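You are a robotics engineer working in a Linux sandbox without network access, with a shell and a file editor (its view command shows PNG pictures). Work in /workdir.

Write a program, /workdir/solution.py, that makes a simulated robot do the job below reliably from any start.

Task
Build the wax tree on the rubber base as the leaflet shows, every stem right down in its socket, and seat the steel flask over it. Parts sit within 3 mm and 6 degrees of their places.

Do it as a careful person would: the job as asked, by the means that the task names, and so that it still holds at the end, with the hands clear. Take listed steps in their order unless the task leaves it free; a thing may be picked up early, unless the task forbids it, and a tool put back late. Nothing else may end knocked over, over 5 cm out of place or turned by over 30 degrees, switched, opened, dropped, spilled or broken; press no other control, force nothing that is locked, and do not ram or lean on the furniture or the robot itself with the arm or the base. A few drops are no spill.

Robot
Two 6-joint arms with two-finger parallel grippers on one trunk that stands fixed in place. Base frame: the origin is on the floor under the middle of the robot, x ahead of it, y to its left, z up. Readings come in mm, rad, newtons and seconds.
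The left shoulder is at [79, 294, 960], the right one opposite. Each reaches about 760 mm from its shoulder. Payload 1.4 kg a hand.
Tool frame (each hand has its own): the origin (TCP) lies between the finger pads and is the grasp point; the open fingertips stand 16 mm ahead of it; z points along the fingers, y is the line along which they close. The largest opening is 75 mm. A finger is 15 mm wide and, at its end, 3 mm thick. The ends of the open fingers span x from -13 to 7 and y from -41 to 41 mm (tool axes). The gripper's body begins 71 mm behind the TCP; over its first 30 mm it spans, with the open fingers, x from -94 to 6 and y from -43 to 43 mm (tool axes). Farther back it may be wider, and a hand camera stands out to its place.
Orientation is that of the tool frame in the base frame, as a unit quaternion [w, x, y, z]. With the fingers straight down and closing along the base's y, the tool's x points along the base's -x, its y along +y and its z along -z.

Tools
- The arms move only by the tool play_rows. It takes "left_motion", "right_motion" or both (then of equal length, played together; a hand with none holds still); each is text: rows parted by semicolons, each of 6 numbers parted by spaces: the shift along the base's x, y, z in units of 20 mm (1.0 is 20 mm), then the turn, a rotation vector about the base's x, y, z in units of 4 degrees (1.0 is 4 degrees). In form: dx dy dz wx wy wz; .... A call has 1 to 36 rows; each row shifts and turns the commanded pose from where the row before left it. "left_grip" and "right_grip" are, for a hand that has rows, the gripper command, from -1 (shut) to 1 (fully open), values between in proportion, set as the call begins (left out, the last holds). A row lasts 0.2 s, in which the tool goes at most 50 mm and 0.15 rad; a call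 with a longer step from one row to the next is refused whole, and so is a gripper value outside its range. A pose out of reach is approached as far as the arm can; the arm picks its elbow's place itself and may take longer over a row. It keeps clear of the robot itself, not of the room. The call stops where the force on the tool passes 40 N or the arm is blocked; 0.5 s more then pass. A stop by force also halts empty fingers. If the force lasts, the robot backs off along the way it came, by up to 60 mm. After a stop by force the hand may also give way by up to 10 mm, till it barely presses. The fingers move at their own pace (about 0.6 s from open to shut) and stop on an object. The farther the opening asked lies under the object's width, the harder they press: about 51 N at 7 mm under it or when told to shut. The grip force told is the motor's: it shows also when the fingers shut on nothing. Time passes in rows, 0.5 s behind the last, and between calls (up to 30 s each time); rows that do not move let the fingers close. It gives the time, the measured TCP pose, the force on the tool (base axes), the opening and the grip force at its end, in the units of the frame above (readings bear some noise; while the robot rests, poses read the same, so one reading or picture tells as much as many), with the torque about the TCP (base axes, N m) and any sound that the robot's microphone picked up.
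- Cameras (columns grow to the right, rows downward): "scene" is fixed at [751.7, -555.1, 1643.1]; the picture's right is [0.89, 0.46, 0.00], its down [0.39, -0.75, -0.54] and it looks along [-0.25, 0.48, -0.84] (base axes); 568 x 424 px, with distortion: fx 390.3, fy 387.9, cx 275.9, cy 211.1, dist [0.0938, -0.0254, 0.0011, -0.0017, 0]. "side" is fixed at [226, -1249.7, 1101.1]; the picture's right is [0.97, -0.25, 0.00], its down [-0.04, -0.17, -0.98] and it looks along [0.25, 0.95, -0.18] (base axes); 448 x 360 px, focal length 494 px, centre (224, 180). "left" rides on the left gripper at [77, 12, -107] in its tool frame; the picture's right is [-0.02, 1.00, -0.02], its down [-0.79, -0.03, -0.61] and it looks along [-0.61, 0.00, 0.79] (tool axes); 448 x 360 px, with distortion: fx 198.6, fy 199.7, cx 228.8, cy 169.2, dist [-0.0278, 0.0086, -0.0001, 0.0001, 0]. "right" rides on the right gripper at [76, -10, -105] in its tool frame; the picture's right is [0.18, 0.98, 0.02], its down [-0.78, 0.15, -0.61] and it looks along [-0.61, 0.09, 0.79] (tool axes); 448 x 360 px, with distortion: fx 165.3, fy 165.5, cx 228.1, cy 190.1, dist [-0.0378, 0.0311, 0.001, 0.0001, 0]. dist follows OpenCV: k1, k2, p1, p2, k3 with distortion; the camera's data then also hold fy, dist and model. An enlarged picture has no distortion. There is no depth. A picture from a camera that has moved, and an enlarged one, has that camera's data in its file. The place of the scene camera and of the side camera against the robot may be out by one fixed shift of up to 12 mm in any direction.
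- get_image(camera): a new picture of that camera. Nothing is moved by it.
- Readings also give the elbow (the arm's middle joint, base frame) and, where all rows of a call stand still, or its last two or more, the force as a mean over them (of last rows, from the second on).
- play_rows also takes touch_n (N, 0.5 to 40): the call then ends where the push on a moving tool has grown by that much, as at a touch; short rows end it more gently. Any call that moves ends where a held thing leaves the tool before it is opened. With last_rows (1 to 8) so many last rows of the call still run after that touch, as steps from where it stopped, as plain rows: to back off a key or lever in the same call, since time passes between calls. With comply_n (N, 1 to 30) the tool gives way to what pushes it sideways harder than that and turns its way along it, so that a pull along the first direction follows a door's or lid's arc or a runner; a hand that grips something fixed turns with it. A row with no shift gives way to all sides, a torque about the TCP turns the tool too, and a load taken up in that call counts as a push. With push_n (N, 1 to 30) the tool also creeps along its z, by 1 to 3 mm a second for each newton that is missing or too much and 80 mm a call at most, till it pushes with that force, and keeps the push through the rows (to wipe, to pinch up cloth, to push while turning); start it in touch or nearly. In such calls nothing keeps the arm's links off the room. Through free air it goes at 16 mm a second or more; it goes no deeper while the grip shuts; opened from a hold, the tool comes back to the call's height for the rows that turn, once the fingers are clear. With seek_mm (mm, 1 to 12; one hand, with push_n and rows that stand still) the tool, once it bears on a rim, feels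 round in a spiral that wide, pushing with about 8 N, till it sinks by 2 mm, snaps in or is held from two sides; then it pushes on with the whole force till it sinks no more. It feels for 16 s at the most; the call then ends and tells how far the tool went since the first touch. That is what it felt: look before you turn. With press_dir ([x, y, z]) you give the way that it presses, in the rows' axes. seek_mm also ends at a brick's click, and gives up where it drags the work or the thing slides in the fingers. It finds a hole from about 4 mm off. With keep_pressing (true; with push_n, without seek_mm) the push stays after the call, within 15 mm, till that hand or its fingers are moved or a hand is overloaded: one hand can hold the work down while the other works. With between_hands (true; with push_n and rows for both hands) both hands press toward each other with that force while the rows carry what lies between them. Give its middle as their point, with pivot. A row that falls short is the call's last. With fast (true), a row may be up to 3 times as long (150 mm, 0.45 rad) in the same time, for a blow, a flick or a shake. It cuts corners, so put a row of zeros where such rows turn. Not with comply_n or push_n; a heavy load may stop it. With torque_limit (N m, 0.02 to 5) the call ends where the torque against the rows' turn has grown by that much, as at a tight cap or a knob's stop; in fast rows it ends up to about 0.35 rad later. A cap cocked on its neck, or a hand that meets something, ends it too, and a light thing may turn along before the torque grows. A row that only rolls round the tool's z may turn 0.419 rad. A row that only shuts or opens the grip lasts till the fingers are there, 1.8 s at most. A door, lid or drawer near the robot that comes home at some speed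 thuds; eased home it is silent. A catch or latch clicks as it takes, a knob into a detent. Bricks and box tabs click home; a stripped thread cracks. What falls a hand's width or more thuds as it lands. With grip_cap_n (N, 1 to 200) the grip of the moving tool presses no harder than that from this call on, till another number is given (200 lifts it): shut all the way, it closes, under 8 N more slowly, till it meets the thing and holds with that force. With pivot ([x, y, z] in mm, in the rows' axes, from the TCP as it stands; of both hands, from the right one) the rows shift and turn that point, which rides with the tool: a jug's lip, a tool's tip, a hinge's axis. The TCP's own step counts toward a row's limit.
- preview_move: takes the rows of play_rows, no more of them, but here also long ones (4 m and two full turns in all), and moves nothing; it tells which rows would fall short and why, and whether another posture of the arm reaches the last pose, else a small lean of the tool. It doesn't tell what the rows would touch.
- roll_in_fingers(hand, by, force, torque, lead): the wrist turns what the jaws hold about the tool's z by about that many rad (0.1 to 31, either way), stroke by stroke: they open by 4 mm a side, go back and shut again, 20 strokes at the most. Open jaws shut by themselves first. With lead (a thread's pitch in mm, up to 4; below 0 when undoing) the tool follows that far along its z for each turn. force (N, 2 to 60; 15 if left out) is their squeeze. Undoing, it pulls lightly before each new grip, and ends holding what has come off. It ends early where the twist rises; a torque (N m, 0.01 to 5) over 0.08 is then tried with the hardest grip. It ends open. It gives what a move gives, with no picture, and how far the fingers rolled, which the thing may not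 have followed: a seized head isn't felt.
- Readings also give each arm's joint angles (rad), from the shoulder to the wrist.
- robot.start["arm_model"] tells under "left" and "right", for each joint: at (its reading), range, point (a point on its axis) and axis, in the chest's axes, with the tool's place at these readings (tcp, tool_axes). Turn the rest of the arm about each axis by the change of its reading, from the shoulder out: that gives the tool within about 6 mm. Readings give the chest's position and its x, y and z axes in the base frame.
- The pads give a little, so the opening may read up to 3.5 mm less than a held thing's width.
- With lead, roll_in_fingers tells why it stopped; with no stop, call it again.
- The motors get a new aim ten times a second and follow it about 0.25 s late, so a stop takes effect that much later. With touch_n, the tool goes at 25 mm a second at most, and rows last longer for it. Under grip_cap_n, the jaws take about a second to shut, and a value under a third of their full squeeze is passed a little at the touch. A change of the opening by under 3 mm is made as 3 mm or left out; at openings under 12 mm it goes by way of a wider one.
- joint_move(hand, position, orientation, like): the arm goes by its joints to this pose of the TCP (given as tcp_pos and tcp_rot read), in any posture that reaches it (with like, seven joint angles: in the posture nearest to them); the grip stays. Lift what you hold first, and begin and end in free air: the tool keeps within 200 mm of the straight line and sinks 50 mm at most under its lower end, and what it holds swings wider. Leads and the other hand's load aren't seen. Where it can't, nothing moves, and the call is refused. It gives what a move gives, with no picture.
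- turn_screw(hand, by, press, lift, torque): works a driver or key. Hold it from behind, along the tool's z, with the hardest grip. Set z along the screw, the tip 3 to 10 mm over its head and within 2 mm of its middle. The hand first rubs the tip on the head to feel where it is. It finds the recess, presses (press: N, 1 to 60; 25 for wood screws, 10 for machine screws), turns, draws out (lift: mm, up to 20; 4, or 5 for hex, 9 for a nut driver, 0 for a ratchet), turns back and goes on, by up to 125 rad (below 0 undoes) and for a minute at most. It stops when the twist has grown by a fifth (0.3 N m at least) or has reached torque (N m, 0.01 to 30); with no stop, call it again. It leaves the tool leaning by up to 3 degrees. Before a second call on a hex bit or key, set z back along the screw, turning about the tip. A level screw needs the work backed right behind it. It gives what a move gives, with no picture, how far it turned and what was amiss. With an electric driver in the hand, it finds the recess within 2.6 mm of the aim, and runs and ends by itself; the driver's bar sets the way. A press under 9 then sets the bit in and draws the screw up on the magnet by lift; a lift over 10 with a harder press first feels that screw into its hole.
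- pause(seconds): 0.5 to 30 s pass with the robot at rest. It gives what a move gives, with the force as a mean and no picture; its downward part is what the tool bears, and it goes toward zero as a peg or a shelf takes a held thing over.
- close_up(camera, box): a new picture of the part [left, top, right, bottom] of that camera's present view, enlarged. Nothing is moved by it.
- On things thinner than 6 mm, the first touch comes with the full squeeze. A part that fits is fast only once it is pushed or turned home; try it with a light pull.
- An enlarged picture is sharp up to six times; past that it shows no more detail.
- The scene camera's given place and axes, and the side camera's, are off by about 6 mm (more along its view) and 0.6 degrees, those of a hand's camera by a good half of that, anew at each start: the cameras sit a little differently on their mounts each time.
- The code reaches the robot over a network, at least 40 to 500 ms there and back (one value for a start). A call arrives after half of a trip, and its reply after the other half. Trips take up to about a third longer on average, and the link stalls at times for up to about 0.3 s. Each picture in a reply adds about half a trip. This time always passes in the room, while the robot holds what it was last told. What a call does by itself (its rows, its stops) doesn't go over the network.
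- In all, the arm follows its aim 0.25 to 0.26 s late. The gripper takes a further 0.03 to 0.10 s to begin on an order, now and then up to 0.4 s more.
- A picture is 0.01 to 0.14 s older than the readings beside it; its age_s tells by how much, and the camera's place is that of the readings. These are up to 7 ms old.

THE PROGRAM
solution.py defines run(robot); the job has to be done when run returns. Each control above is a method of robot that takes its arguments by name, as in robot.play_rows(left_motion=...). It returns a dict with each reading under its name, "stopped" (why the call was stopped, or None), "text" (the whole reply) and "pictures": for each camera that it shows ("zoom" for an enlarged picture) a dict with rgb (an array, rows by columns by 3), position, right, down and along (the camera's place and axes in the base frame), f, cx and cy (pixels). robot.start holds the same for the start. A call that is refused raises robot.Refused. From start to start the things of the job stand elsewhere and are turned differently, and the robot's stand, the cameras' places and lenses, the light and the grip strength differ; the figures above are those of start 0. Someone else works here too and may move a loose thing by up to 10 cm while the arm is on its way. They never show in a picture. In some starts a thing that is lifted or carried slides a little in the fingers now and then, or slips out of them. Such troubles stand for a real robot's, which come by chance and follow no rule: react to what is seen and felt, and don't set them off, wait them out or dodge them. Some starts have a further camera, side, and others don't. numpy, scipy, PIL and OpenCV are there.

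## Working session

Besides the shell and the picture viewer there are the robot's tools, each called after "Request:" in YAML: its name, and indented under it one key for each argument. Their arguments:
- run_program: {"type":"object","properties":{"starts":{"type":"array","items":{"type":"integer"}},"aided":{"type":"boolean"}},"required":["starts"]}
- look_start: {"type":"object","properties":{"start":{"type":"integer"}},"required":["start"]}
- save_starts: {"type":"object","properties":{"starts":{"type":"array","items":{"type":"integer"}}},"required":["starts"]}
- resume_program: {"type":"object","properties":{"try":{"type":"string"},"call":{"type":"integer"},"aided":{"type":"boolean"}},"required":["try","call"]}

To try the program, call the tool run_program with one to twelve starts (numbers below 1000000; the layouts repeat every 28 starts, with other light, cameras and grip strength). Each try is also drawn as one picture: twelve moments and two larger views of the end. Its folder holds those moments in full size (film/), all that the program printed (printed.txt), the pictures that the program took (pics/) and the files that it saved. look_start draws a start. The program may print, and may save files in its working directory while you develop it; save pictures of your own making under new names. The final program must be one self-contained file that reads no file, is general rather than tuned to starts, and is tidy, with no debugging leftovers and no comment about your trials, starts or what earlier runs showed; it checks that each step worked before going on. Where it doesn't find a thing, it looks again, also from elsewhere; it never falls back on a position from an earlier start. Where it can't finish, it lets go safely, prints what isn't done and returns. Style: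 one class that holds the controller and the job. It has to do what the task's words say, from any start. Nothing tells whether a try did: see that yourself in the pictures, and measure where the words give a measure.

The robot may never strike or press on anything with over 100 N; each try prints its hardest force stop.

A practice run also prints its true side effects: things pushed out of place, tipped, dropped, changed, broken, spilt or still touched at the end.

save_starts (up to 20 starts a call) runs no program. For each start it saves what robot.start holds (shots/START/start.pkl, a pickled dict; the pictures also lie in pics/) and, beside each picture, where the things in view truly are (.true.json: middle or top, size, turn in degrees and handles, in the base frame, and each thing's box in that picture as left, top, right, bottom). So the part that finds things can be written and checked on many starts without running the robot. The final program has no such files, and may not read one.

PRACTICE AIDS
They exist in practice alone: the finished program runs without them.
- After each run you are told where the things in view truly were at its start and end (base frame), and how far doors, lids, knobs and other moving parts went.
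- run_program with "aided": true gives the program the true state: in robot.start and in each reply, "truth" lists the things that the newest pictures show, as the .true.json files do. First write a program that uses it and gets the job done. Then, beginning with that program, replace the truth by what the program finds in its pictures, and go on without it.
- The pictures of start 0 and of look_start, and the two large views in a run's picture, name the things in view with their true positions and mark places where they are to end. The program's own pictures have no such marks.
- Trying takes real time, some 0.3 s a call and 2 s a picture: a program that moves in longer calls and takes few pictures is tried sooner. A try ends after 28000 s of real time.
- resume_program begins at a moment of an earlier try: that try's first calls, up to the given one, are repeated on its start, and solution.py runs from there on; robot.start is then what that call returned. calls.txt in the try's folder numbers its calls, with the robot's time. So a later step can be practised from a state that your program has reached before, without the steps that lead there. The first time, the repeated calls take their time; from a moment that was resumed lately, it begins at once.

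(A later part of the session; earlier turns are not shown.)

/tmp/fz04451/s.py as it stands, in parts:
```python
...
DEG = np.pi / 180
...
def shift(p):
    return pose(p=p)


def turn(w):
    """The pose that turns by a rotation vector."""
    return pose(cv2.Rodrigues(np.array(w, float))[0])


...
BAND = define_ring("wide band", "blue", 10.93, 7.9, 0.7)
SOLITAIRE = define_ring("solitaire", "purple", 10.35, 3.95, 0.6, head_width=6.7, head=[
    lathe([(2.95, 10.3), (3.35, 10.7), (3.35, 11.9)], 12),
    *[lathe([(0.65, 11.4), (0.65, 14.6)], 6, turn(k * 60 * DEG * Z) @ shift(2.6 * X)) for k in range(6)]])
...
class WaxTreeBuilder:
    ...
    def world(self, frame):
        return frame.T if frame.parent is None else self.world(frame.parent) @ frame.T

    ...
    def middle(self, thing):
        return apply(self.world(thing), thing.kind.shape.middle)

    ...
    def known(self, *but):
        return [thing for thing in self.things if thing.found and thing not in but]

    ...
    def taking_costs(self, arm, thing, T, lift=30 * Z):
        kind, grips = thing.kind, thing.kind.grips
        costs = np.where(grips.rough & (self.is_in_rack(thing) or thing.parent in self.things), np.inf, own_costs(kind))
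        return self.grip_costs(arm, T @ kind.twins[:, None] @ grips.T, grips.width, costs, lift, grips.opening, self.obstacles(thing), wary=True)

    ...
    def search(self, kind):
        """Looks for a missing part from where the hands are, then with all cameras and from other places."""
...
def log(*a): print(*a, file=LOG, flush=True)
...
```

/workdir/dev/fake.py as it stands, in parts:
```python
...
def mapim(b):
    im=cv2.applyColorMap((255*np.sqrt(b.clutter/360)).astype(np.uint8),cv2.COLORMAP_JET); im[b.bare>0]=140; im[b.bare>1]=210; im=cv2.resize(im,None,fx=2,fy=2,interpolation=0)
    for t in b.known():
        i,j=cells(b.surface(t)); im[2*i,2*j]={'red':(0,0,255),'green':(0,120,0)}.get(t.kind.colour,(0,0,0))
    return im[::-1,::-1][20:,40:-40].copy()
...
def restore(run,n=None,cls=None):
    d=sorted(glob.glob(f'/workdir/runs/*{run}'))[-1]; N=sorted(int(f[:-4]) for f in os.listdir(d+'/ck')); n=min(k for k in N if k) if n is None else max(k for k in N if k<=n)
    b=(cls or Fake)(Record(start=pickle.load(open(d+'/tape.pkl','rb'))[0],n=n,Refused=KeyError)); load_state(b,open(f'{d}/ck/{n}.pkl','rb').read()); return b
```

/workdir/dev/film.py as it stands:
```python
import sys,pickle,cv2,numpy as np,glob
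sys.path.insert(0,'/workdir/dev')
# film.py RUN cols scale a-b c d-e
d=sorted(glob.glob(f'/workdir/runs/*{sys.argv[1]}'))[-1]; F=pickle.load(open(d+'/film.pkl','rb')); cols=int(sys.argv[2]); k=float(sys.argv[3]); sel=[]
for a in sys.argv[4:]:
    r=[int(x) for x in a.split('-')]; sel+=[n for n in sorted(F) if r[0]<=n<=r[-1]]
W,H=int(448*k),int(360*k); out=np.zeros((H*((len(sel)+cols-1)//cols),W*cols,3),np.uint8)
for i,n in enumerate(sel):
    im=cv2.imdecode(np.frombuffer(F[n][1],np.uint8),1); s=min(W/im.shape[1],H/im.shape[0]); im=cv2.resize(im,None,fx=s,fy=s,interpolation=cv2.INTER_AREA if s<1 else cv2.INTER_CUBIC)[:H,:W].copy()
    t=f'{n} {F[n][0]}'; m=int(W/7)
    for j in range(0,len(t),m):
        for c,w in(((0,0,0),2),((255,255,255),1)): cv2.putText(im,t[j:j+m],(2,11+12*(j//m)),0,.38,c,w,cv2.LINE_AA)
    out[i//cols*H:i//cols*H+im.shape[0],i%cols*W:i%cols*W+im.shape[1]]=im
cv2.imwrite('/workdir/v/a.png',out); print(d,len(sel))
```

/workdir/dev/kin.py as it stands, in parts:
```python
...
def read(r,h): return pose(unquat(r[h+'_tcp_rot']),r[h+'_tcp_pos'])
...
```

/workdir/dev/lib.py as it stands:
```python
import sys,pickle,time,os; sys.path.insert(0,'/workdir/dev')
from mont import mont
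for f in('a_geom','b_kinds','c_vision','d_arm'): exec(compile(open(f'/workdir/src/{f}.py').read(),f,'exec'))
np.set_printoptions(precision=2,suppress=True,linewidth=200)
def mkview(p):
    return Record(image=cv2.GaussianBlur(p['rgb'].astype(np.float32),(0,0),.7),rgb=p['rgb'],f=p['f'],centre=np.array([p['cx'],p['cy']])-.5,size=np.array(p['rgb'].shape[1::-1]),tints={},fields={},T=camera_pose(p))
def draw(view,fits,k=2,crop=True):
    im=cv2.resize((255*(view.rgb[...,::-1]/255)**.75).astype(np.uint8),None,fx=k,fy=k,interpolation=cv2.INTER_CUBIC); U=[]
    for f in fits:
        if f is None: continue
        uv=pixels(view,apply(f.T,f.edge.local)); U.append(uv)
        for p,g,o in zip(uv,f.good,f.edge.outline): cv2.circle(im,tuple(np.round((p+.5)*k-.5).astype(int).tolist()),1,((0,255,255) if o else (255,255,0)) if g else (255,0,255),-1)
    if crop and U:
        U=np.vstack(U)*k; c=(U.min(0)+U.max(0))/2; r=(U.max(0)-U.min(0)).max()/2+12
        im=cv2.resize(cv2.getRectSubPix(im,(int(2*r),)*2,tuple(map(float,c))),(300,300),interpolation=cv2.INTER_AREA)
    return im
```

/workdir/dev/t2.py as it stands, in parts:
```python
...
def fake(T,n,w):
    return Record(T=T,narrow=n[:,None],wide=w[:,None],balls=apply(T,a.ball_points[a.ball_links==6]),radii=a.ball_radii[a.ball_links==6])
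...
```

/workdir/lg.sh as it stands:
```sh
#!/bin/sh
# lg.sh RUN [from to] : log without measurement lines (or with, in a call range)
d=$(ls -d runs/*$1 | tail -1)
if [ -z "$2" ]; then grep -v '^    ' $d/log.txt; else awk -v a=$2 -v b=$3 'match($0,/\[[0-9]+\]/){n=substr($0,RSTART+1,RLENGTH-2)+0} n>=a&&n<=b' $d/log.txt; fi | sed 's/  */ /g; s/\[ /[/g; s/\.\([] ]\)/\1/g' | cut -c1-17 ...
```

```bash
cd /workdir; sed -n 200,340p src/f_look.py
```

```text
    def spot_by_outline(self, view, kind):
        """Pixels where a picture looks most like a big round part that stands on the bench, or lies where it was bare."""
        back, found, spots = inverse(self.world(view.camera)), [], []
        places = BENCH_GRID[::14, ::14][self.within_reach(BENCH_GRID[::14, ::14])]
        lying = [shift(place) @ turn(yaw * Z) @ rest.T for rest in self.rests(kind) if abs(rest.T[2, 2]) < 0.5 for yaw in rest.yaws for place in places]
        for T in [*map(shift, places), *[T for T in lying if np.mean(self.bare[cells(apply(T, kind.studs))] > 0) > 0.7]]:
            guess = back @ self.bench.T @ T
            if in_view(view, apply(guess, kind.shape.middle)):
                match, twist = slide_outline(view, kind, guess, spread((30, 30, 5), 0))
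                found.append((match, pixels(view, apply(nudge(guess, twist), kind.shape.middle))))
        for match, uv in sorted(found, key=lambda item: -item[0]):
            if match > 0.12 and all(np.linalg.norm(uv - other) > 25 for other in spots):
                spots.append(uv)
        return spots[:3]

    def spot_by_colour(self, view, kind):
        """Pixels where a picture has a patch of a part's colour and size that nothing known explains."""
        back, spots = inverse(self.world(view.camera)), []
        mask = cv2.morphologyEx((tint(view, kind.colour) > 0).astype(np.uint8), cv2.MORPH_CLOSE, np.ones((3, 3)))
        for thing in self.known():
            seen = apply(back, self.surface(thing))
            if thing.kind.colour in (kind.colour, "purple") and seen[:, 2].min() > 30:
                hull = cv2.convexHull(np.rint(pixels(view, seen)).astype(np.int32))
                cv2.polylines(cv2.fillConvexPoly(mask, hull, 0), [hull], True, 0, 3)
        for *corner, width, height, area in cv2.connectedComponentsWithStats(mask)[2][1:]:
            uv = np.add(corner, [width / 2, height / 2])
            place = self.on_bench(view, uv, kind.shape.radius)[0]
            scale = apply(back, place)[2] / view.f
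            if self.within_reach(place) and 0.65 < np.hypot(width, height) * scale / kind.shape.radius < 4 and area * scale ** 2 > 25:
                spots.append(uv)
        return spots

    def identify(self, view, kind, places):
        """Checks in a close picture whether a missing part is there, and takes it into the filter if so.

        places tells where its middle would be for each of its ways to rest.
        """
        eye, fits = self.world(view.camera), []
        others = occluders(self.scenery(view.camera), eye, places[0], kind.shape.radius + 15, kind.colour)
        for rest, place in zip(self.rests(kind), places):
            poses = [turn(yaw * Z) @ rest.T for yaw in rest.yaws]
            poses = [inverse(eye) @ shift(place - apply(T, rest.seen.shape.middle)) @ T for T in poses]
            doubt = rest.doubt * np.outer(*2 * [[0, 0, 0, 1, 1, 1]]) + spread(np.sqrt(self.doubt[2, 2] * (kind.shape.radius / 90) ** 2 + 40), 1)
            fits.append((search_pose(view, rest.seen, poses, doubt, others), rest))
        fit, rest = max(fits, key=lambda pair: pair[0].quality + 0.07 * pair[0].proof - 0.004 * pair[1].wobble if pair[0] else 0)
        self.last_fit = fit  # DEV
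        if not fit or fit.quality < 0.72:
            return False
        thing, T = self.missing(kind)[0], inverse(self.bench.T) @ eye @ fit.T @ inverse(rest.T)
        if rest in kind.rests:
            T = shift(T[:3, 3] * [1, 1, 0]) @ turn(np.arctan2(T[1, 0], T[0, 0]) * Z)
        self.assume(thing, self.bench, T @ rest.T, rest.doubt)
        taken = [self.middle(other) for other in self.known()]
        taken += [mistake.place for mistake in self.mistakes if mistake.kind is kind and np.linalg.norm(mistake.witness - eye[:3, 3]) < 40]
        thing.rest, thing.witness, thing.found = rest, eye[:3, 3], True
        thing.found = self.measure(view, thing, rest.seen) and all(np.linalg.norm(place - self.middle(thing)) > 15 for place in taken)
        return thing.found

    def cross_check(self, camera):
        """Looks at the parts that have shown from one side only. One that does not show from here too, or is counted twice, was a mistake."""
        plain = self.in_plain_view(camera)
        for thing in [thing for thing in self.known() if thing.parent is self.bench]:
            real = thing.sure or thing not in plain or not self.is_new_side(camera, thing) or self.look(camera, [thing])[0]
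            if not real or any(other.kind is thing.kind and gap(self.world(other), self.world(thing))[0] < 12 for other in self.known(thing)):
                log("MISTAKE", thing.kind.name, self.middle(thing).round(), real)  # DEV
                self.lose(thing)

    def chart(self, view):
        """Notes where a picture shows the bare bench or rack: nothing stands there, nor between there and the camera."""
        T = self.relation(self.bench, view.camera)[0]
        seen = apply(T, BENCH_GRID + LEVELS[:, None, None, None] * Z)
        shows = in_view(view, seen) & (np.sum(seen ** 2, axis=-1) < 2.8 * view.f * (seen @ T[:3, 2]) ** 2 / inverse(T)[2, 3])
        column, row = np.moveaxis(np.clip(pixels(view, seen), 0, view.size - 1).astype(int), -1, 0)
        distances = {thing: np.linalg.norm((BENCH_GRID - thing.T[:3, 3])[..., :2], axis=-1)
                     for thing in self.known() if thing.parent is self.bench and thing.sure and thing.rest in thing.kind.rests}
        for level, radius in enumerate((90, 30)):
            near = [distance < radius for thing, distance in distances.items() if thing.rest.holder == LEVELS[level]]
            near = shows[level] & np.any(near if level else near + [self.bare > 0], axis=0)
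            if near.sum() > 8 * radius:
                top = plain_area(view, row[level, near], column[level, near], 0 if level else 9)
                self.bare += shows[0] & (top[row[0], column[0]] > level)
                free = (shows & (cv2.morphologyEx(top, cv2.MORPH_CLOSE, np.ones((19, 19)))[row, column] > 0))[level:]
                self.unseen = np.minimum(self.unseen, np.where(free.any(0), LEVELS[level + free.argmax(0)], LEVELS[-1]))
        for thing, distance in distances.items():
            under = distance < (28 if thing.rest.holder else min(thing.kind.shape.radius, 54) + 10)
            self.unseen[under], self.bare[under] = thing.rest.holder, 0 if thing.rest.holder else 2
        self.clutter = self.unseen * ~beyond_front_edge(self.bare > 1) if np.sum(self.bare > 1) > 3000 else self.unseen

    def scan(self, camera):
        """Searches all that a camera sees for the parts that are missing, and charts the bench."""
        size, tried = camera.lens.size, []

        def follow_up(view, kind, spots):
            for uv in spots:
                places = [self.on_bench(view, uv, apply(rest.T, rest.seen.shape.middle)[2])[0] for rest in self.rests(kind)]
                if self.missing(kind) and all(kind is not other or np.linalg.norm(places[0] - there) > 8 for other, there in tried):
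                    tried.append((kind, places[0]))
                    close = self.zoom_on(camera, places, kind.shape.radius + 12)
                    if close:
                        self.identify(close, kind, places)

        if self.get_bearings(camera, 5):
            self.cross_check(camera)
        whole = self.photograph(camera, np.r_[0, 0, size], 2)
        for kind in BULKY:
            if self.missing(kind):
                follow_up(whole, kind, self.spot_by_outline(whole, kind))
        for corner in sorted(itertools.product((0, 0.3, 0.6), repeat=2), key=lambda corner: -corner.count(0.3)):
            kinds = [kind for kind in (*TIERS, HUB, SPRUE) if self.missing(kind)]
            probes = size * (corner + np.array(list(itertools.product((0.05, 0.2, 0.35), repeat=2))))
            if kinds and self.within_reach(self.on_bench(whole, 2 * probes, 0)).any():
                tile = self.photograph(camera, np.r_[size * corner, size * corner + 0.4 * size])
                for kind in kinds:
                    follow_up(tile, kind, self.spot_by_colour(tile, kind))
        self.chart(whole)

    def in_plain_view(self, camera):
        """The parts on the bench that a camera should see well, those first that look largest."""
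        sizes = {thing: thing.kind.shape.radius * camera.lens.f / np.linalg.norm(self.relation(thing, camera)[0][:3, 3]) for thing in self.known()}
        return [thing for thing in sorted(sizes, key=sizes.get, reverse=True)
                if thing.parent is self.bench and sizes[thing] > 5.5 and self.shown(camera, thing) > 0.75]

    def get_bearings(self, camera, count):
        """Ties a camera to the bench by a few parts, and tells whether that worked.

        A part may be taken for its neighbour, so each is tried as the first till most of the others agree.
        """
        things = self.in_plain_view(camera)
        things.sort(key={thing: sum(other.kind is thing.kind for other in things[:k]) for k, thing in enumerate(things)}.get)
        sights = [(view, thing) for thing in things[:count] if (view := self.picture_of(camera, [thing]))]
        before = best = self.belief()
        most = len(sights) > 1
        for first in range(len(sights)):
            if most < 0.7 * len(sights):
                self.return_to(before)
                agreed = sum(self.track(*sight) for sight in sights[first:] + sights[:first])
                most, best = (agreed, self.belief()) if agreed > most else (most, best)
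        self.return_to(best)
        log("  bearings", camera.name, most, len(sights))  # DEV
        return most > 1
```

```bash
cd /workdir; export OMP_NUM_THREADS=1 OPENBLAS_NUM_THREADS=1; cat > /tmp/m.py <<'EOF'
exec(open('/workdir/dev/fake.py').read())
ims=[]
for run,n,f in (('060_start47',1200,'11_2541s'),('060_start119',700,None),('060_start119',1700,None)):
    b=restore(run,n); im=mapim(b); ims.append(im[:,:520])
    print(run,[(t.kind.name[:5],b.middle(t).round().astype(int).tolist()) for t in b.known() if t.parent is b.bench])
fl=[cv2.imread(sorted(glob.glob(f'/workdir/runs/{r}/film/*'))[k]) for r,k in (('060_start47',-1),('060_start119',3),('060_start119',-1))]
w=ims[0].shape[1]; fl=[cv2.resize(f,(w,int(f.shape[0]*w/f.shape[1])),interpolation=cv2.INTER_AREA) for f in fl]
cv2.imwrite('/workdir/v/a.png',np.vstack([np.hstack(ims),np.hstack(fl)]))
EOF
python3 /tmp/m.py
```

```text
060_start47 [('base', [407, 39, 759]), ('flask', [605, -378, 823]), ('hub', [657, -326, 764]), ('solit', [570, 118, 773]), ('solit', [519, 132, 774]), ('solit', [544, 215, 774]), ('solit', [605, 242, 774])]
060_start119 [('base', [393, 93, 757]), ('flask', [824, -219, 820]), ('hub', [401, 182, 763]), ('hub', [524, -163, 762]), ('signe', [708, 230, 749]), ('wide ', [632, 363, 771]), ('solit', [684, 359, 772]), ('wide ', [673, 227, 771]), ('solit', [628, 319, 772]), ('wide ', [680, 315, 770]), ('solit', [677, 271, 772]), ('wide ', [621, 231, 770]), ('solit', [625, 275, 772])]
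060_start119 [('base', [393, 90, 756]), ('flask', [825, -220, 819]), ('hub', [403, 183, 762]), ('solit', [707, 360, 769]), ('solit', [648, 325, 771]), ('solit', [696, 271, 770]), ('solit', [642, 280, 771])]
```

View /workdir/v/a.png

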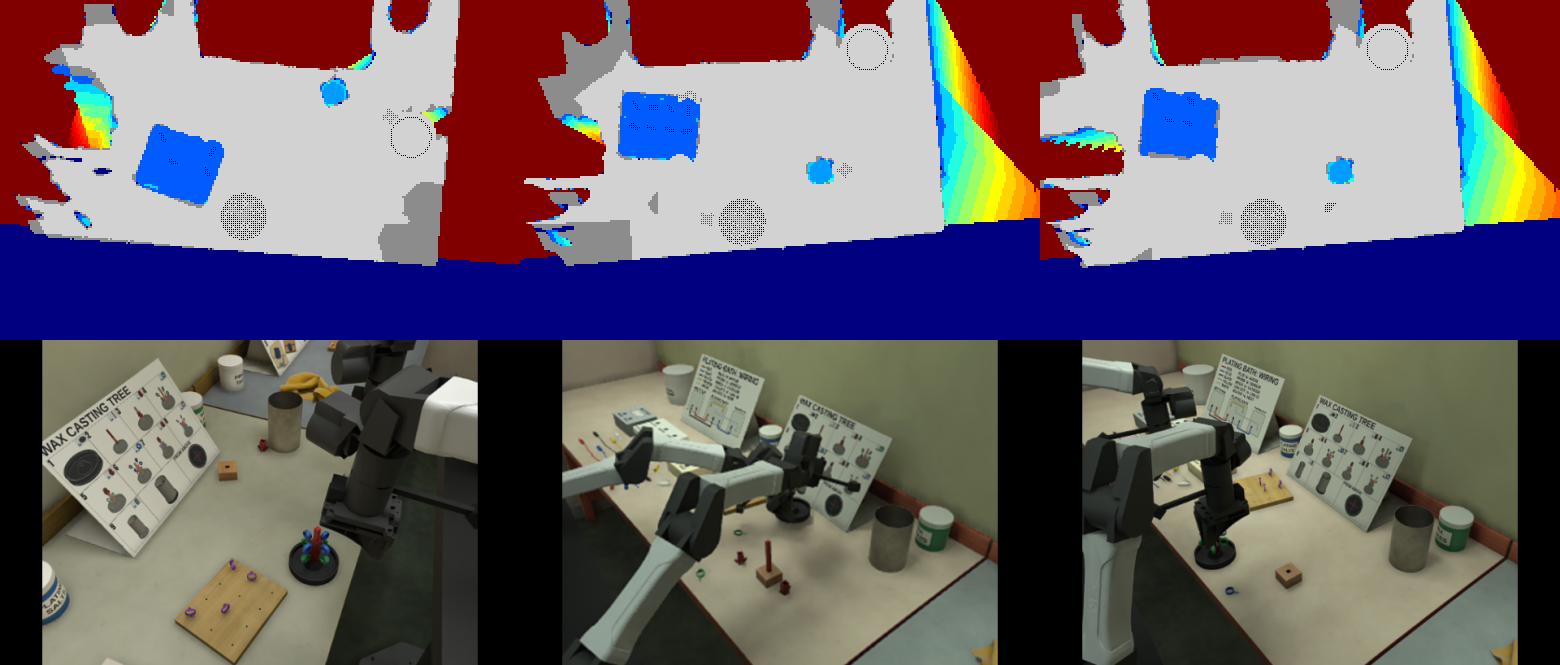

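```bash
cd /workdir; ./lg.sh 060_start117 262 392 | grep -v "^ \[\|bearings\|ck \[\| fit" | cut -c1-130 | tail -48; python3 dev/film.py 060_start117 4 0.7 380-392 | tail -1
```

```text
costs [20 20 42] [20 20 25]
PICK signet ring [255 362 740] left 3.0 [-1 0.2 0 -21.5 4.4 14.5] pitch 84
 turn 1.73 0 1.73 0.67
 closed 1.8 19.9
TROUBLE [290] the signet ring is not where it was
 turn -0.0 0 -0.0 -0.03
ASIDE signet ring 2.2907332965943334
SEARCH signet ring
costs [17 21 43] [18 17 23]
PICK signet ring [413 46 740] left 3.0 [-0.9 -0 0.5 -13.4 0 26 ] pitch 55
 turn 3.55 0 3.55 1.53
 closed 1.6 35.4
 in hand [-0.6 -0.3 0.4 -0.6 0.7 -0 ]
 direct inf passing 16.0 relay inf
PASS 13.1 50 [465 -48 899] 10.8 [-0.2 0 -1 5 0 14 ]
 closed 9.7 33.3
 in hand [0.6 0.2 0.8 0.6 -0.1 0.3]
 direct 3.3 passing inf relay inf
INSERT signet ring right [0.2 -0.55 0.81]
costs [20 42] [20 25]
PICK signet ring [421 325 740] left 3.0 [-0.8 0.2 0.5 -13 4.7 25.8] pitch 54
 turn 3.61 0 3.61 1.38
 closed 0.0 19.6
TROUBLE [389] the left hand did not get hold of the signet ring
SEARCH signet ring
/workdir/runs/060_start117 6
```

View /workdir/v/a.png

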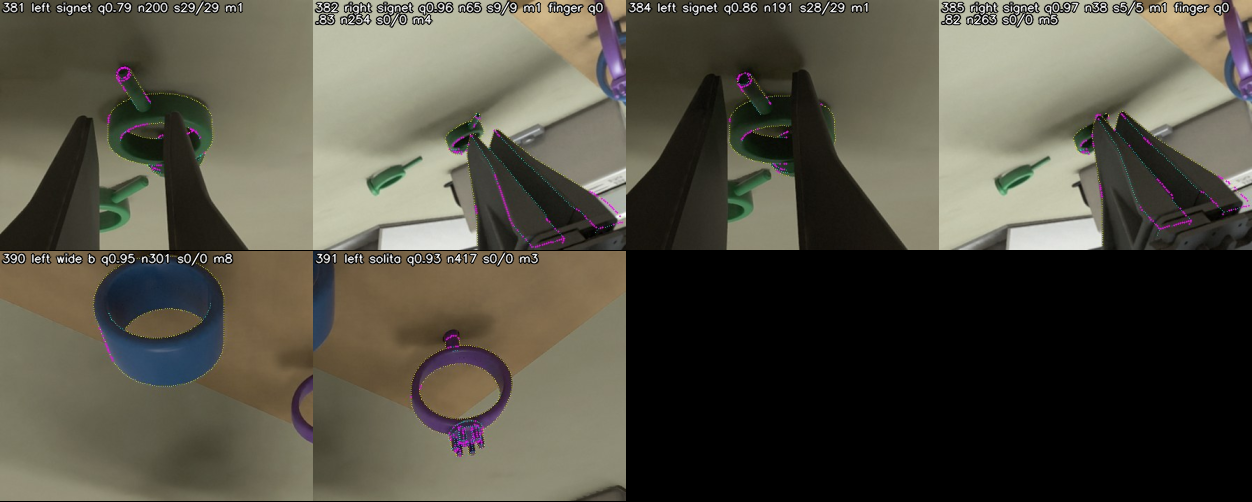

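```bash
cd /workdir; ./lg.sh 060_start119 1120 1720 | grep -v "^ \[\|bearings\|ck \[\| fit\|dock\|turn\|pressed\|SEARCH\|INSPECT\|costs \[1000" | cut -c1-110
```

```text
TROUBLE [1130] no hand could take the wide band
DRAW wide band [680 316 770] left 0.0 [-0.4 -0.4 -0.8 -9.8 1.9 21.2] pitch 55 [13 -1 -0]
TROUBLE [1155] the wide band did not follow the fingers
TROUBLE [1166] no hand could take the wide band
DRAW wide band [681 316 770] left 0.0 [-0 0.6 -0.8 -7.5 7.4 21.2] pitch 60 [13 1 -1]
DRAW wide band [681 317 770] left 0.0 [-0.8 0 -0.6 0.7 -13.2 18.1] pitch 44 [13 -3 -1]
DRAW wide band [681 315 770] left 0.0 [-0 0.6 -0.8 6.7 10.5 23.3] pitch 58 [11 -6 -1]
DRAW wide band [681 317 770] left 0.0 [-0 -0.6 -0.8 -10.7 -2.3 17.6] pitch 59 [12 5 -1]
TROUBLE [1259] the wide band did not follow the fingers
TROUBLE [1267] no hand could take the wide band
DRAW wide band [682 320 768] left 0.0 [-0.5 -0.5 -0.6 5.5 -11.2 22.9] pitch 47 [11 6 -2]
DRAW wide band [682 319 769] left 0.0 [-0.8 -0 -0.6 -3.3 10 22.9] pitch 44 [12 -5 -1]
DRAW wide band [680 318 769] left 0.0 [-0 0.6 -0.8 15.7 2.3 17.6] pitch 60 [13 3 -1]
DRAW wide band [695 314 769] left 0.0 [-0.5 0.5 -0.6 -6.3 2.9 25.8] pitch 43 [9 10 -1]
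DRAW wide band [684 318 769] left 0.0 [-0.8 0 -0.6 0.7 13.2 18.1] pitch 45 [11 6 -1]
DRAW wide band [684 318 769] left 0.0 [-0.5 -0.5 -0.6 5.5 -11.2 22.9] pitch 46 [8 10 -1]
DRAW wide band [685 317 769] left 0.0 [-0.5 -0.5 -0.6 -8.7 3 22.9] pitch 45 [13 3 -1]
TROUBLE [1417] the wide band did not follow the fingers
TROUBLE [1430] no hand could take the wide band
DRAW wide band [685 318 769] left 0.0 [-0.5 -0.5 -0.6 -8.7 3 22.9] pitch 45 [12 4 -1]
DRAW wide band [685 317 769] left 0.0 [-0.5 -0.5 -0.6 5.5 -11.2 22.9] pitch 41 [10 8 -0]
DRAW wide band [685 316 769] left 0.0 [-0.8 -0 -0.6 -5.7 4.2 25.8] pitch 47 [13 2 -1]
TROUBLE [1486] the wide band is not where it was
TROUBLE [1503] no hand could take the wide band
DRAW wide band [689 318 769] left 0.0 [-0.5 0.5 -0.6 5.5 11.2 22.9] pitch 47 [13 2 -1]
DRAW wide band [689 319 769] left 0.0 [-0.5 -0.5 -0.6 -8.7 3 22.9] pitch 47 [8 10 -2]
TROUBLE [1564] the wide band did not follow the fingers
costs [84] [84]
PICK wide band [695 316 769] left 7.9 [-0.9 0 -0.5 10 0 11 ] pitch 33
 closed 7.6 37.0
 in hand [0.5 -0 -0.7 0.5 1.7 -0.5]
 direct inf passing 27.1 relay inf
PASS 23.7 44 [394 -64 862] 3.0 [1 -0 -0 20.9 0 11 ]
TROUBLE [1594] the wide band lies otherwise than it seemed
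 direct inf passing 27.9 relay inf
PASS 22.9 26 [343 148 1001] 3.0 [1 -0 0.3 20.3 -0 16 ]
 closed 2.0 22.1
 in hand [1.4 0.7 -0.6 -0.3 -0.2 -2.3]
 direct inf passing 19.4 relay inf
PASS 16.8 30 [414 -49 918] 7.9 [-0 -0 -1 -0 -0 15]
 closed 7.6 40.7
 in hand [-0 0.2 1 0.6 1.4 -0.4]
 direct 7.3 passing inf relay inf
INSERT wide band left [-0.52 0.25 0.82]
TROUBLE [1644] the wide band does not go in
 direct 43.3 passing 24.7 relay inf
PASS 22.8 36 [417 -59 845] 3.0 [1 0 -0 20.9 0 11 ]
 closed 1.6 32.5
 in hand [-0.2 0.1 0.7 0.7 0.1 0.2]
 direct inf passing 16.7 relay inf
PASS 14.7 42 [428 -94 837] 7.9 [-0.2 -0 -1 0 -0 15 ]
 closed 7.7 35.8
 in hand [0.3 0.1 1.2 0.6 -0.9 0.2]
ASIDE wide band 1.9691038107946057
```

```bash
cd /workdir; cat > dev/picks.py <<'EOF'
import glob,re,collections,sys,numpy as np
rows=[]
for d in sorted(glob.glob('/workdir/runs/0*')):
    k=int(d.split('/')[-1][:3])
    if k<int(sys.argv[1]) or 51<=k<=56: continue
    try: L=[l.rstrip() for l in open(d+'/log.txt') if not l.startswith('    ')]
    except: continue
    for i,l in enumerate(L):
        m=re.match(r'PICK (signet ring|wide band|solitaire) \[(.*?)\] (\w+) ([\d.]+) \[(.*?)\] pitch (-?\d+)',l)
        if not m: continue
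        j=i+1; docks=[]; closed=None; out='ok'
        while j<len(L) and not L[j].startswith('  ck'):
            if L[j].startswith('  dock'): docks.append(L[j])
            if L[j].startswith('  closed'): closed=L[j].split()[1:]
            if L[j].startswith('TROUBLE'): out='stop' if 'stopped' in L[j] else 'nohold' if 'hold' in L[j] else 'moved' if closed else 'pre'
            j+=1
        if not any(re.search(r'\] 9 ',x) for x in docks): continue
        rows.append((d.split('/')[-1],m[1][:3],float(m[4]),np.array(m[5].split(),float),int(m[6]),closed,out,re.sub(' +',' ',docks[-1])))
c=collections.Counter((r[2],r[6]) for r in rows); print(sorted(c.items()))
for r in rows:
    if r[6] not in('ok','pre'): print(*r)
import pickle; pickle.dump(rows,open('/tmp/picks.pkl','wb'))
EOF
python3 dev/picks.py 42
```

```text
[]
```

```bash
cd /workdir; grep -m3 -A12 "^PICK signet" runs/060_start117/log.txt | grep -v "^      " | head -12 | cut -c1-100; sed -i "s/if not l.startswith('    ')\]/if not l.startswith('     ')]/; s/r'PICK (signet ring|wide band|solitaire) \\\\\[(.\*?)\\\\\] (\\\\w+) (\[\\\\d.\]+) \\\\\[(.\*?)\\\\\] pitch/&/" dev/picks.py
```

```text
PICK signet ring [342. -19. 739.] right 3.0 [ -0.9  -0.2   0.3 -14.6  -4.7  22.3] pitch 64
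  turn 3.64 0 3.64 1.29
  dock [212] 0 [  4.9   2.  -32.7] [0. 1. 1.] F [ 1. -0.  1.]
  dock [215] 9.0 [-2.6 -1.4 -0.2] [-0.  0.  0.] F [ 0. -0.  1.]
--
PICK signet ring [255. 362. 740.] left 3.0 [ -1.    0.2   0.  -21.5   4.4  14.5] pitch 84
  turn 1.73 0 1.73 0.67
  dock [283] 0 [  2.    0.5 -33.9] [ 0.  0. -0.] F [-0. -0.  0.]
  dock [285] 9.0 [-0.9 -0.3 -0.5] [ 0. -1.  0.] F [-1. -0.  1.]
  dock [287] 0 [-0.7 -0.5  1.4] [ 1. -1.  0.] F [0. 1. 1.]
  closed 1.8 19.9
TROUBLE [290] the signet ring is not where it was
```

```bash
cd /workdir; sed -i "s/r'\\\\\] 9 '/r'\\\\] 9'/" dev/picks.py; python3 dev/picks.py 42 | sed 's/  */ /g' | cut -c1-170
```

```text
[((3.0, 'moved'), 2), ((3.0, 'nohold'), 6), ((3.0, 'ok'), 241), ((3.0, 'pre'), 3), ((3.0, 'stop'), 2), ((4.4, 'moved'), 1), ((4.4, 'ok'), 26), ((4.4, 'pre'), 1), ((4.4, '
042_start75 sig 3.0 [ -0.8 -0.2 0.5 -13. -4.7 25.8] 54 ['1.9', '30.6'] moved dock [354] 0 [-0.8 -0.3 -0.5] [-0. -0. -0.] F [-1. -1. 2.]
042_start77 sig 3.0 [ -0.8 -0.2 0.5 -13. -4.7 25.8] 54 ['0.0', '17.2'] nohold dock [276] 0 [-0.9 0.5 -0.8] [-0. -0. -1.] F [ 0. -2. 6.]
042_start84 sig 6.4 [-0. -1. 0. 5. 10.2 14.5] 59 None stop dock [629] 0 [-1.5 2.4 1.3] [ 1. -2. 1.] F [-0. -0. 1.]
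042_start84 sig 6.4 [ 0. -1. -0. 5. 10.2 14.5] 61 None stop dock [650] 0 [ 0.8 1.7 -0.8] [-1. 1. 1.] F [-0. -0. 1.]
049_start94 sig 3.0 [ 0.7 0.2 -0.6 20.9 4.1 2.3] 56 ['0.0', '34.9'] nohold dock [297] 0 [-1.7 0.1 -2.4] [ 0. -0. 0.] F [-1. 1. 2.]
050_start94 sig 4.4 [ 0.6 0.5 -0.7 7.8 9.2 13.6] 46 ['3.6', '24.0'] moved dock [556] 0 [-1.5 0.9 0.3] [ 0. -0. 0.] F [ 1. -0. 0.]
057_start114 sig 3.0 [ -1. 0. 0.2 -16.1 0. 18.7] 74 ['0.0', '16.2'] nohold dock [404] 0 [ 0.2 -0.5 0.4] [ 0. -0. 0.] F [-1. 0. 2.]
057_start131 sig 3.0 [ -0.7 0.2 0.6 -10. 4.5 28.3] 44 None stop dock [358] 0 [-0.3 0.3 0.3] [-0. -0. 0.] F [-1. -1. 2.]
057_start131 sig 3.0 [ -0.9 0. 0.3 -15.1 0. 22.5] 64 ['0.0', '9.2'] nohold dock [437] 0 [-0.7 0.2 0.9] [ 0. -0. -0.] F [0. 0. 2.]
060_start117 sig 3.0 [ -1. 0.2 0. -21.5 4.4 14.5] 84 ['1.8', '19.9'] moved dock [287] 0 [-0.7 -0.5 1.4] [ 1. -1. 0.] F [0. 1. 1.]
060_start117 sig 3.0 [ -0.8 0.2 0.5 -13. 4.7 25.8] 54 ['0.0', '19.6'] nohold dock [385] 0 [ 1.2 2.1 -1.1] [0. 0. 0.] F [-1. -0. 4.]
060_start118 sig 3.0 [ -0.8 -0.2 0.5 -13. -4.7 25.8] 54 ['0.0', '10.5'] nohold dock [500] 0 [ 1.5 1.9 -0.5] [-0. 1. 0.] F [-2. -1. 3.]
060_start12 sig 4.4 [ 0.5 0.7 -0.5 5. 9.2 14.5] 54 None stop dock [639] 0 [-1.3 0.2 -1.8] [0. 0. 0.] F [-0. -1. -0.]
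060_start122 sig 3.0 [ -0.8 0.2 0.5 -13. 4.7 25.8] 54 ['1.6', '23.8'] stop dock [249] 0 [-0.2 0.2 -0. ] [0. 0. 0.] F [ 1. -2. 3.]
```

```bash
cd /workdir; python3 - <<'EOF'
import pickle,collections,numpy as np
rows=pickle.load(open('/tmp/picks.pkl','rb'))
c=collections.defaultdict(lambda:[0,0])
for r in rows:
    if r[2]==3.0 and r[6]!='pre':
        k=(float(np.sign(r[3][0])),float(r[3][2]),abs(float(r[3][1])),float(r[3][3])); c[k][0]+=1; c[k][1]+=r[6]!='ok'
print([(k,v) for k,v in sorted(c.items())])
print(collections.Counter((r[2],r[6]) for r in rows))
EOF
./lg.sh 060_start122 246 256 | cut -c1-250 | grep -v "^ \[.*q0"; ./lg.sh 060_start12 632 645 | cut -c1-250 | grep -v "^ \[.*q0"
```

```text
[((-1.0, -0.3, 0.0, -22.1), [1, 0]), ((-1.0, -0.2, 0.0, -22.6), [3, 0]), ((-1.0, 0.0, 0.2, -21.5), [4, 1]), ((-1.0, 0.0, 0.2, -19.5), [1, 0]), ((-1.0, 0.2, 0.0, -16.1), [3, 1]), ((-1.0, 0.3, 0.0, -15.1), [26, 1]), ((-1.0, 0.3, 0.0, -14.6), [1, 0]), ((-1.0, 0.3, 0.2, -14.6), [7, 0]), ((-1.0, 0.5, 0.0, -13.4), [16, 0]), ((-1.0, 0.5, 0.2, -13.0), [16, 5]), ((-1.0, 0.6, 0.0, -10.2), [2, 0]), ((-1.0, 0.6, 0.2, -10.0), [6, 1]), ((1.0, -0.8, 0.0, 19.4), [3, 0]), ((1.0, -0.7, 0.2, 19.3), [2, 0]), ((1.0, -0.6, 0.2, 20.9), [16, 1]), ((1.0, -0.5, 0.0, 23.3), [12, 0]), ((1.0, -0.5, 0.2, 21.3), [2, 0]), ((1.0, -0.5, 0.2, 22.9), [25, 0]), ((1.0, -0.3, 0.0, 24.7), [31, 0]), ((1.0, -0.3, 0.2, 19.6), [1, 0]), ((1.0, -0.3, 0.2, 24.3), [6, 0]), ((1.0, -0.2, 0.0, 22.1), [1, 0]), ((1.0, -0.2, 0.0, 25.6), [36, 0]), ((1.0, -0.2, 0.2, 25.2), [19, 0]), ((1.0, -0.0, 0.0, 21.4), [2, 0]), ((1.0, -0.0, 0.2, 22.0), [1, 0]), ((1.0, -0.0, 0.2, 25.5), [1, 0]), ((1.0, 0.2, 0.0, 21.1), [4, 0]), ((1.0, 0.2, 0.2, 20.6), [1, 0]), ((1.0, 0.6, 0.2, 20.9), [2, 0])]
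Counter({(3.0, 'ok'): 241, (4.4, 'ok'): 26, (3.0, 'nohold'): 6, (3.0, 'pre'): 3, (3.0, 'moved'): 2, (6.4, 'stop'): 2, (3.0, 'stop'): 2, (6.4, 'ok'): 1, (4.4, 'moved'): 1, (4.4, 'pre'): 1, (4.4, 'stop'): 1})
 dock [246] 9.0 [-0.2 -0.3 -0.8] [0 0 0] F [-0 -0 1]
 dock [249] 0 [-0.2 0.2 -0 ] [0 0 0] F [1 -2 3]
 closed 1.6 23.8
[251] !! ["right joints allow a turn about the tool's z of: [3.316, -0.873]", 'stopped in row 4 (right hand): the held thing left the tool; the commanded pose is now the 
TROUBLE [252] the right arm was stopped: stopped in row 4 (right hand): the held thing left the tool; the commanded pose is now the measured one
 ck [252]
SEARCH signet ring
 bearings left False 0
 [256] identify left signet ring [394 -82 742] 0.96 True
costs [18 44 46 21] [25 19 18 18]
PICK signet ring [395 -85 741] right 3.0 [-0.9 0 0.3 -15.1 0 22.5] pitch 63
 turn 3.88 0 3.88 1.69
 dock [633] 9.0 [2.9 -0.6 1.6] [0 0 -0] F [-5 -0 0]
 dock [636] 9.0 [2.1 -0.7 0.3] [0 0 0] F [-3 0 0]
 dock [639] 0 [-1.3 0.2 -1.8] [0 0 0] F [-0 -1 -0]
[640] !! ["right joints allow a turn about the tool's z of: [1.92, -2.094]", 'stops so far: 1, the hardest at 40 N', 'stopped in row 1 (right hand): the force on the tool
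TROUBLE [641] the right arm was stopped: stopped in row 1 (right hand): the force on the tool passed its limit at 40 N (the readings are from after the stop); the command
 ck [641]
costs [53 1000] [53 53]
PICK signet ring [689 -216 751] right 4.4 [0.5 0.7 -0.5 5 9.2 14.5] pitch 54
 turn 3.37 1 3.77 1.14
```

```bash
cd /workdir; export OMP_NUM_THREADS=1 OPENBLAS_NUM_THREADS=1; cat > /tmp/m.py <<'EOF'
exec(open('/workdir/dev/fake.py').read())
def yaw(T): return int(np.arctan2(T[1,0],T[0,0])/DEG%180)
for run,n,kind in (('060_start119',1130,BAND),('060_start119',1430,BAND),('060_start119',1010,BAND),('060_start47',966,BAND),('060_start119',1700,SOLITAIRE)):
    b=restore(run,n); b.failures=1
    for t in [t for t in b.known() if t.kind is kind and not t.seated]:
        T=b.world(t); print(run,n,T[:3,3].round(),yaw(T))
        for arm in b.arms:
            c=[int(min(999,b.taking_costs(arm,t,shift(T[:3,3])@turn(a*DEG*Z)).min())) for a in range(0,180,10)]
            if min(c)<999: print('  ',arm.name,c)
N=sorted(int(f[:-4]) for f in os.listdir('/workdir/runs/060_start119/ck'))
print([(n,[yaw(b.world(t)) for t in b.known() if t.kind is BAND and not t.seated]) for n in N if 1125<n<1570 for b in [restore('060_start119',n)]])
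EOF
python3 /tmp/m.py
```

```text
060_start119 1130 [680. 316. 777.] 86
   left [2, 2, 2, 2, 2, 3, 4, 999, 999, 999, 999, 999, 999, 999, 2, 2, 2, 2]
060_start119 1430 [686. 318. 775.] 108
   left [2, 2, 2, 2, 2, 4, 999, 999, 999, 999, 999, 999, 999, 999, 999, 2, 2, 2]
060_start119 1010 [680. 316. 777.] 86
   left [2, 2, 2, 2, 2, 3, 4, 999, 999, 999, 999, 999, 999, 999, 2, 2, 2, 2]
060_start119 1010 [621. 232. 777.] 101
   left [2, 2, 2, 2, 2, 3, 2, 999, 999, 999, 999, 2, 2, 2, 2, 2, 2, 2]
060_start47 966 [574. 159. 778.] 68
   left [2, 2, 2, 2, 2, 2, 2, 999, 999, 2, 2, 2, 2, 2, 2, 2, 2, 2]
   right [999, 9, 999, 999, 999, 7, 6, 8, 999, 999, 999, 999, 999, 999, 999, 999, 999, 999]
060_start119 1700 [708. 360. 774.] 35
   left [2, 2, 2, 3, 4, 999, 999, 999, 999, 999, 999, 999, 999, 999, 999, 999, 2, 2]
060_start119 1700 [648. 325. 776.] 68
   left [2, 2, 2, 4, 6, 7, 6, 999, 999, 999, 999, 999, 999, 999, 999, 2, 2, 2]
060_start119 1700 [696. 271. 774.] 37
   left [3, 5, 7, 7, 5, 5, 999, 999, 999, 999, 999, 999, 999, 4, 2, 2, 2, 2]
060_start119 1700 [642. 280. 776.] 65
   left [2, 2, 3, 4, 5, 4, 3, 999, 999, 999, 999, 999, 3, 2, 2, 2, 2, 2]
[(1130, [86]), (1155, [93]), (1166, [93]), (1189, [78]), (1211, [60]), (1230, [114]), (1259, [117]), (1267, [118]), (1289, [68]), (1312, [104]), (1332, [137]), (1353, [118]), (1376, [142]), (1398, [103]), (1417, [108]), (1430, [108]), (1454, [129]), (1476, [98]), (1486, [98]), (1503, [98]), (1531, [138]), (1564, [142])]
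```

```bash
cd /workdir; cat > dev/draws.py <<'EOF'
import glob,re,sys,numpy as np
for d in sorted(glob.glob('/workdir/runs/0*')):
    k=int(d.split('/')[-1][:3])
    if k<int(sys.argv[1]) or d.endswith('152'): continue
    try: L=[re.sub(' +',' ',l.rstrip()) for l in open(d+'/log.txt')]
    except: continue
    for i,l in enumerate(L):
        m=re.match(r'DRAW (signet ring|wide band|solitaire) \[(.*?)\] (\w+) ([\d.]+) \[(.*?)\] pitch (-?\d+) \[(.*?)\]',l)
        if not m: continue
        p,g,pull=[np.array(m[k].split(),float) for k in (2,5,7)]
        if np.linalg.norm(pull)<20: continue
        j=i+1; drawn=None; new=None
        while j<len(L) and not L[j].startswith(' ck'):
            if L[j].startswith((' drawn',' pressed')): drawn=L[j]
            n=re.search(r'identify \w+ '+m[1]+r' \[(.*?)\].*True',L[j])
            if n: new=np.array(n[1].split(),float)
            j+=1
        if drawn and new is not None: print(d[-12:].replace('_start',':').split('/')[-1],'r',int(np.hypot(p[0]-60,p[1]-(300 if m[3]=='left' else -300))),'p',m[6],'z',g[5],'pull',int(np.linalg.norm(pull)),'got',int((new-p)@pull/np.linalg.norm(pull)),end='; ')
EOF
python3 dev/draws.py 38
```

```text
042:84 r 195 p 37 z 7.7 pull 29 got 4; 042:84 r 196 p 36 z 7.7 pull 30 got 3; 042:84 r 195 p 36 z 7.7 pull 30 got 1; 042:84 r 192 p 39 z 7.7 pull 30 got 0; 046:84 r 195 p 65 z 16.9 pull 60 got 20; 048:84 r 195 p 57 z 16.8 pull 75 got 55; 049:99 r 329 p 35 z 17.7 pull 60 got 62; 057:112 r 196 p 56 z 16.8 pull 75 got 6; 057:114 r 652 p 31 z 8.5 pull 75 got 29; 057:130 r 673 p 34 z 8.6 pull 74 got 7; 057:137 r 644 p 48 z 10.6 pull 60 got 56; 060:119 r 651 p 38 z 8.7 pull 74 got 65; 060:12 r 720 p 35 z 6.7 pull 75 got 10; 060:12 r 715 p 39 z 7.7 pull 75 got 28; 060:12 r 693 p 41 z 8.7 pull 74 got 70;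 060:12 r 761 p 25 z 25.7 pull 30 got 7; 060:12 r 749 p 34 z 25.7 pull 29 got -2; 060:12 r 747 p 34 z 25.5 pull 60 got -7; 060:12 r 754 p 32 z 25.6 pull 29 got -1; 060:123 r 579 p 57 z 16.8 pull 75 got 72; 060:47 r 734 p 29 z 9.1 pull 74 got 14; 060:47 r 719 p 30 z 9.1 pull 74 got 1; 060:47 r 706 p 29 z 9.8 pull 74 got 8; 060:47 r 697 p 30 z 9.8 pull 74 got 10; 060:47 r 699 p 29 z 9.5 pull 74 got 5; 060:47 r 683 p 39 z 12.3 pull 74 got 60; 060:47 r 655 p 41 z 10.8 pull 74 got 57; 060:47 r 645 p 53 z 16.8 pull 74 got 73; 
```

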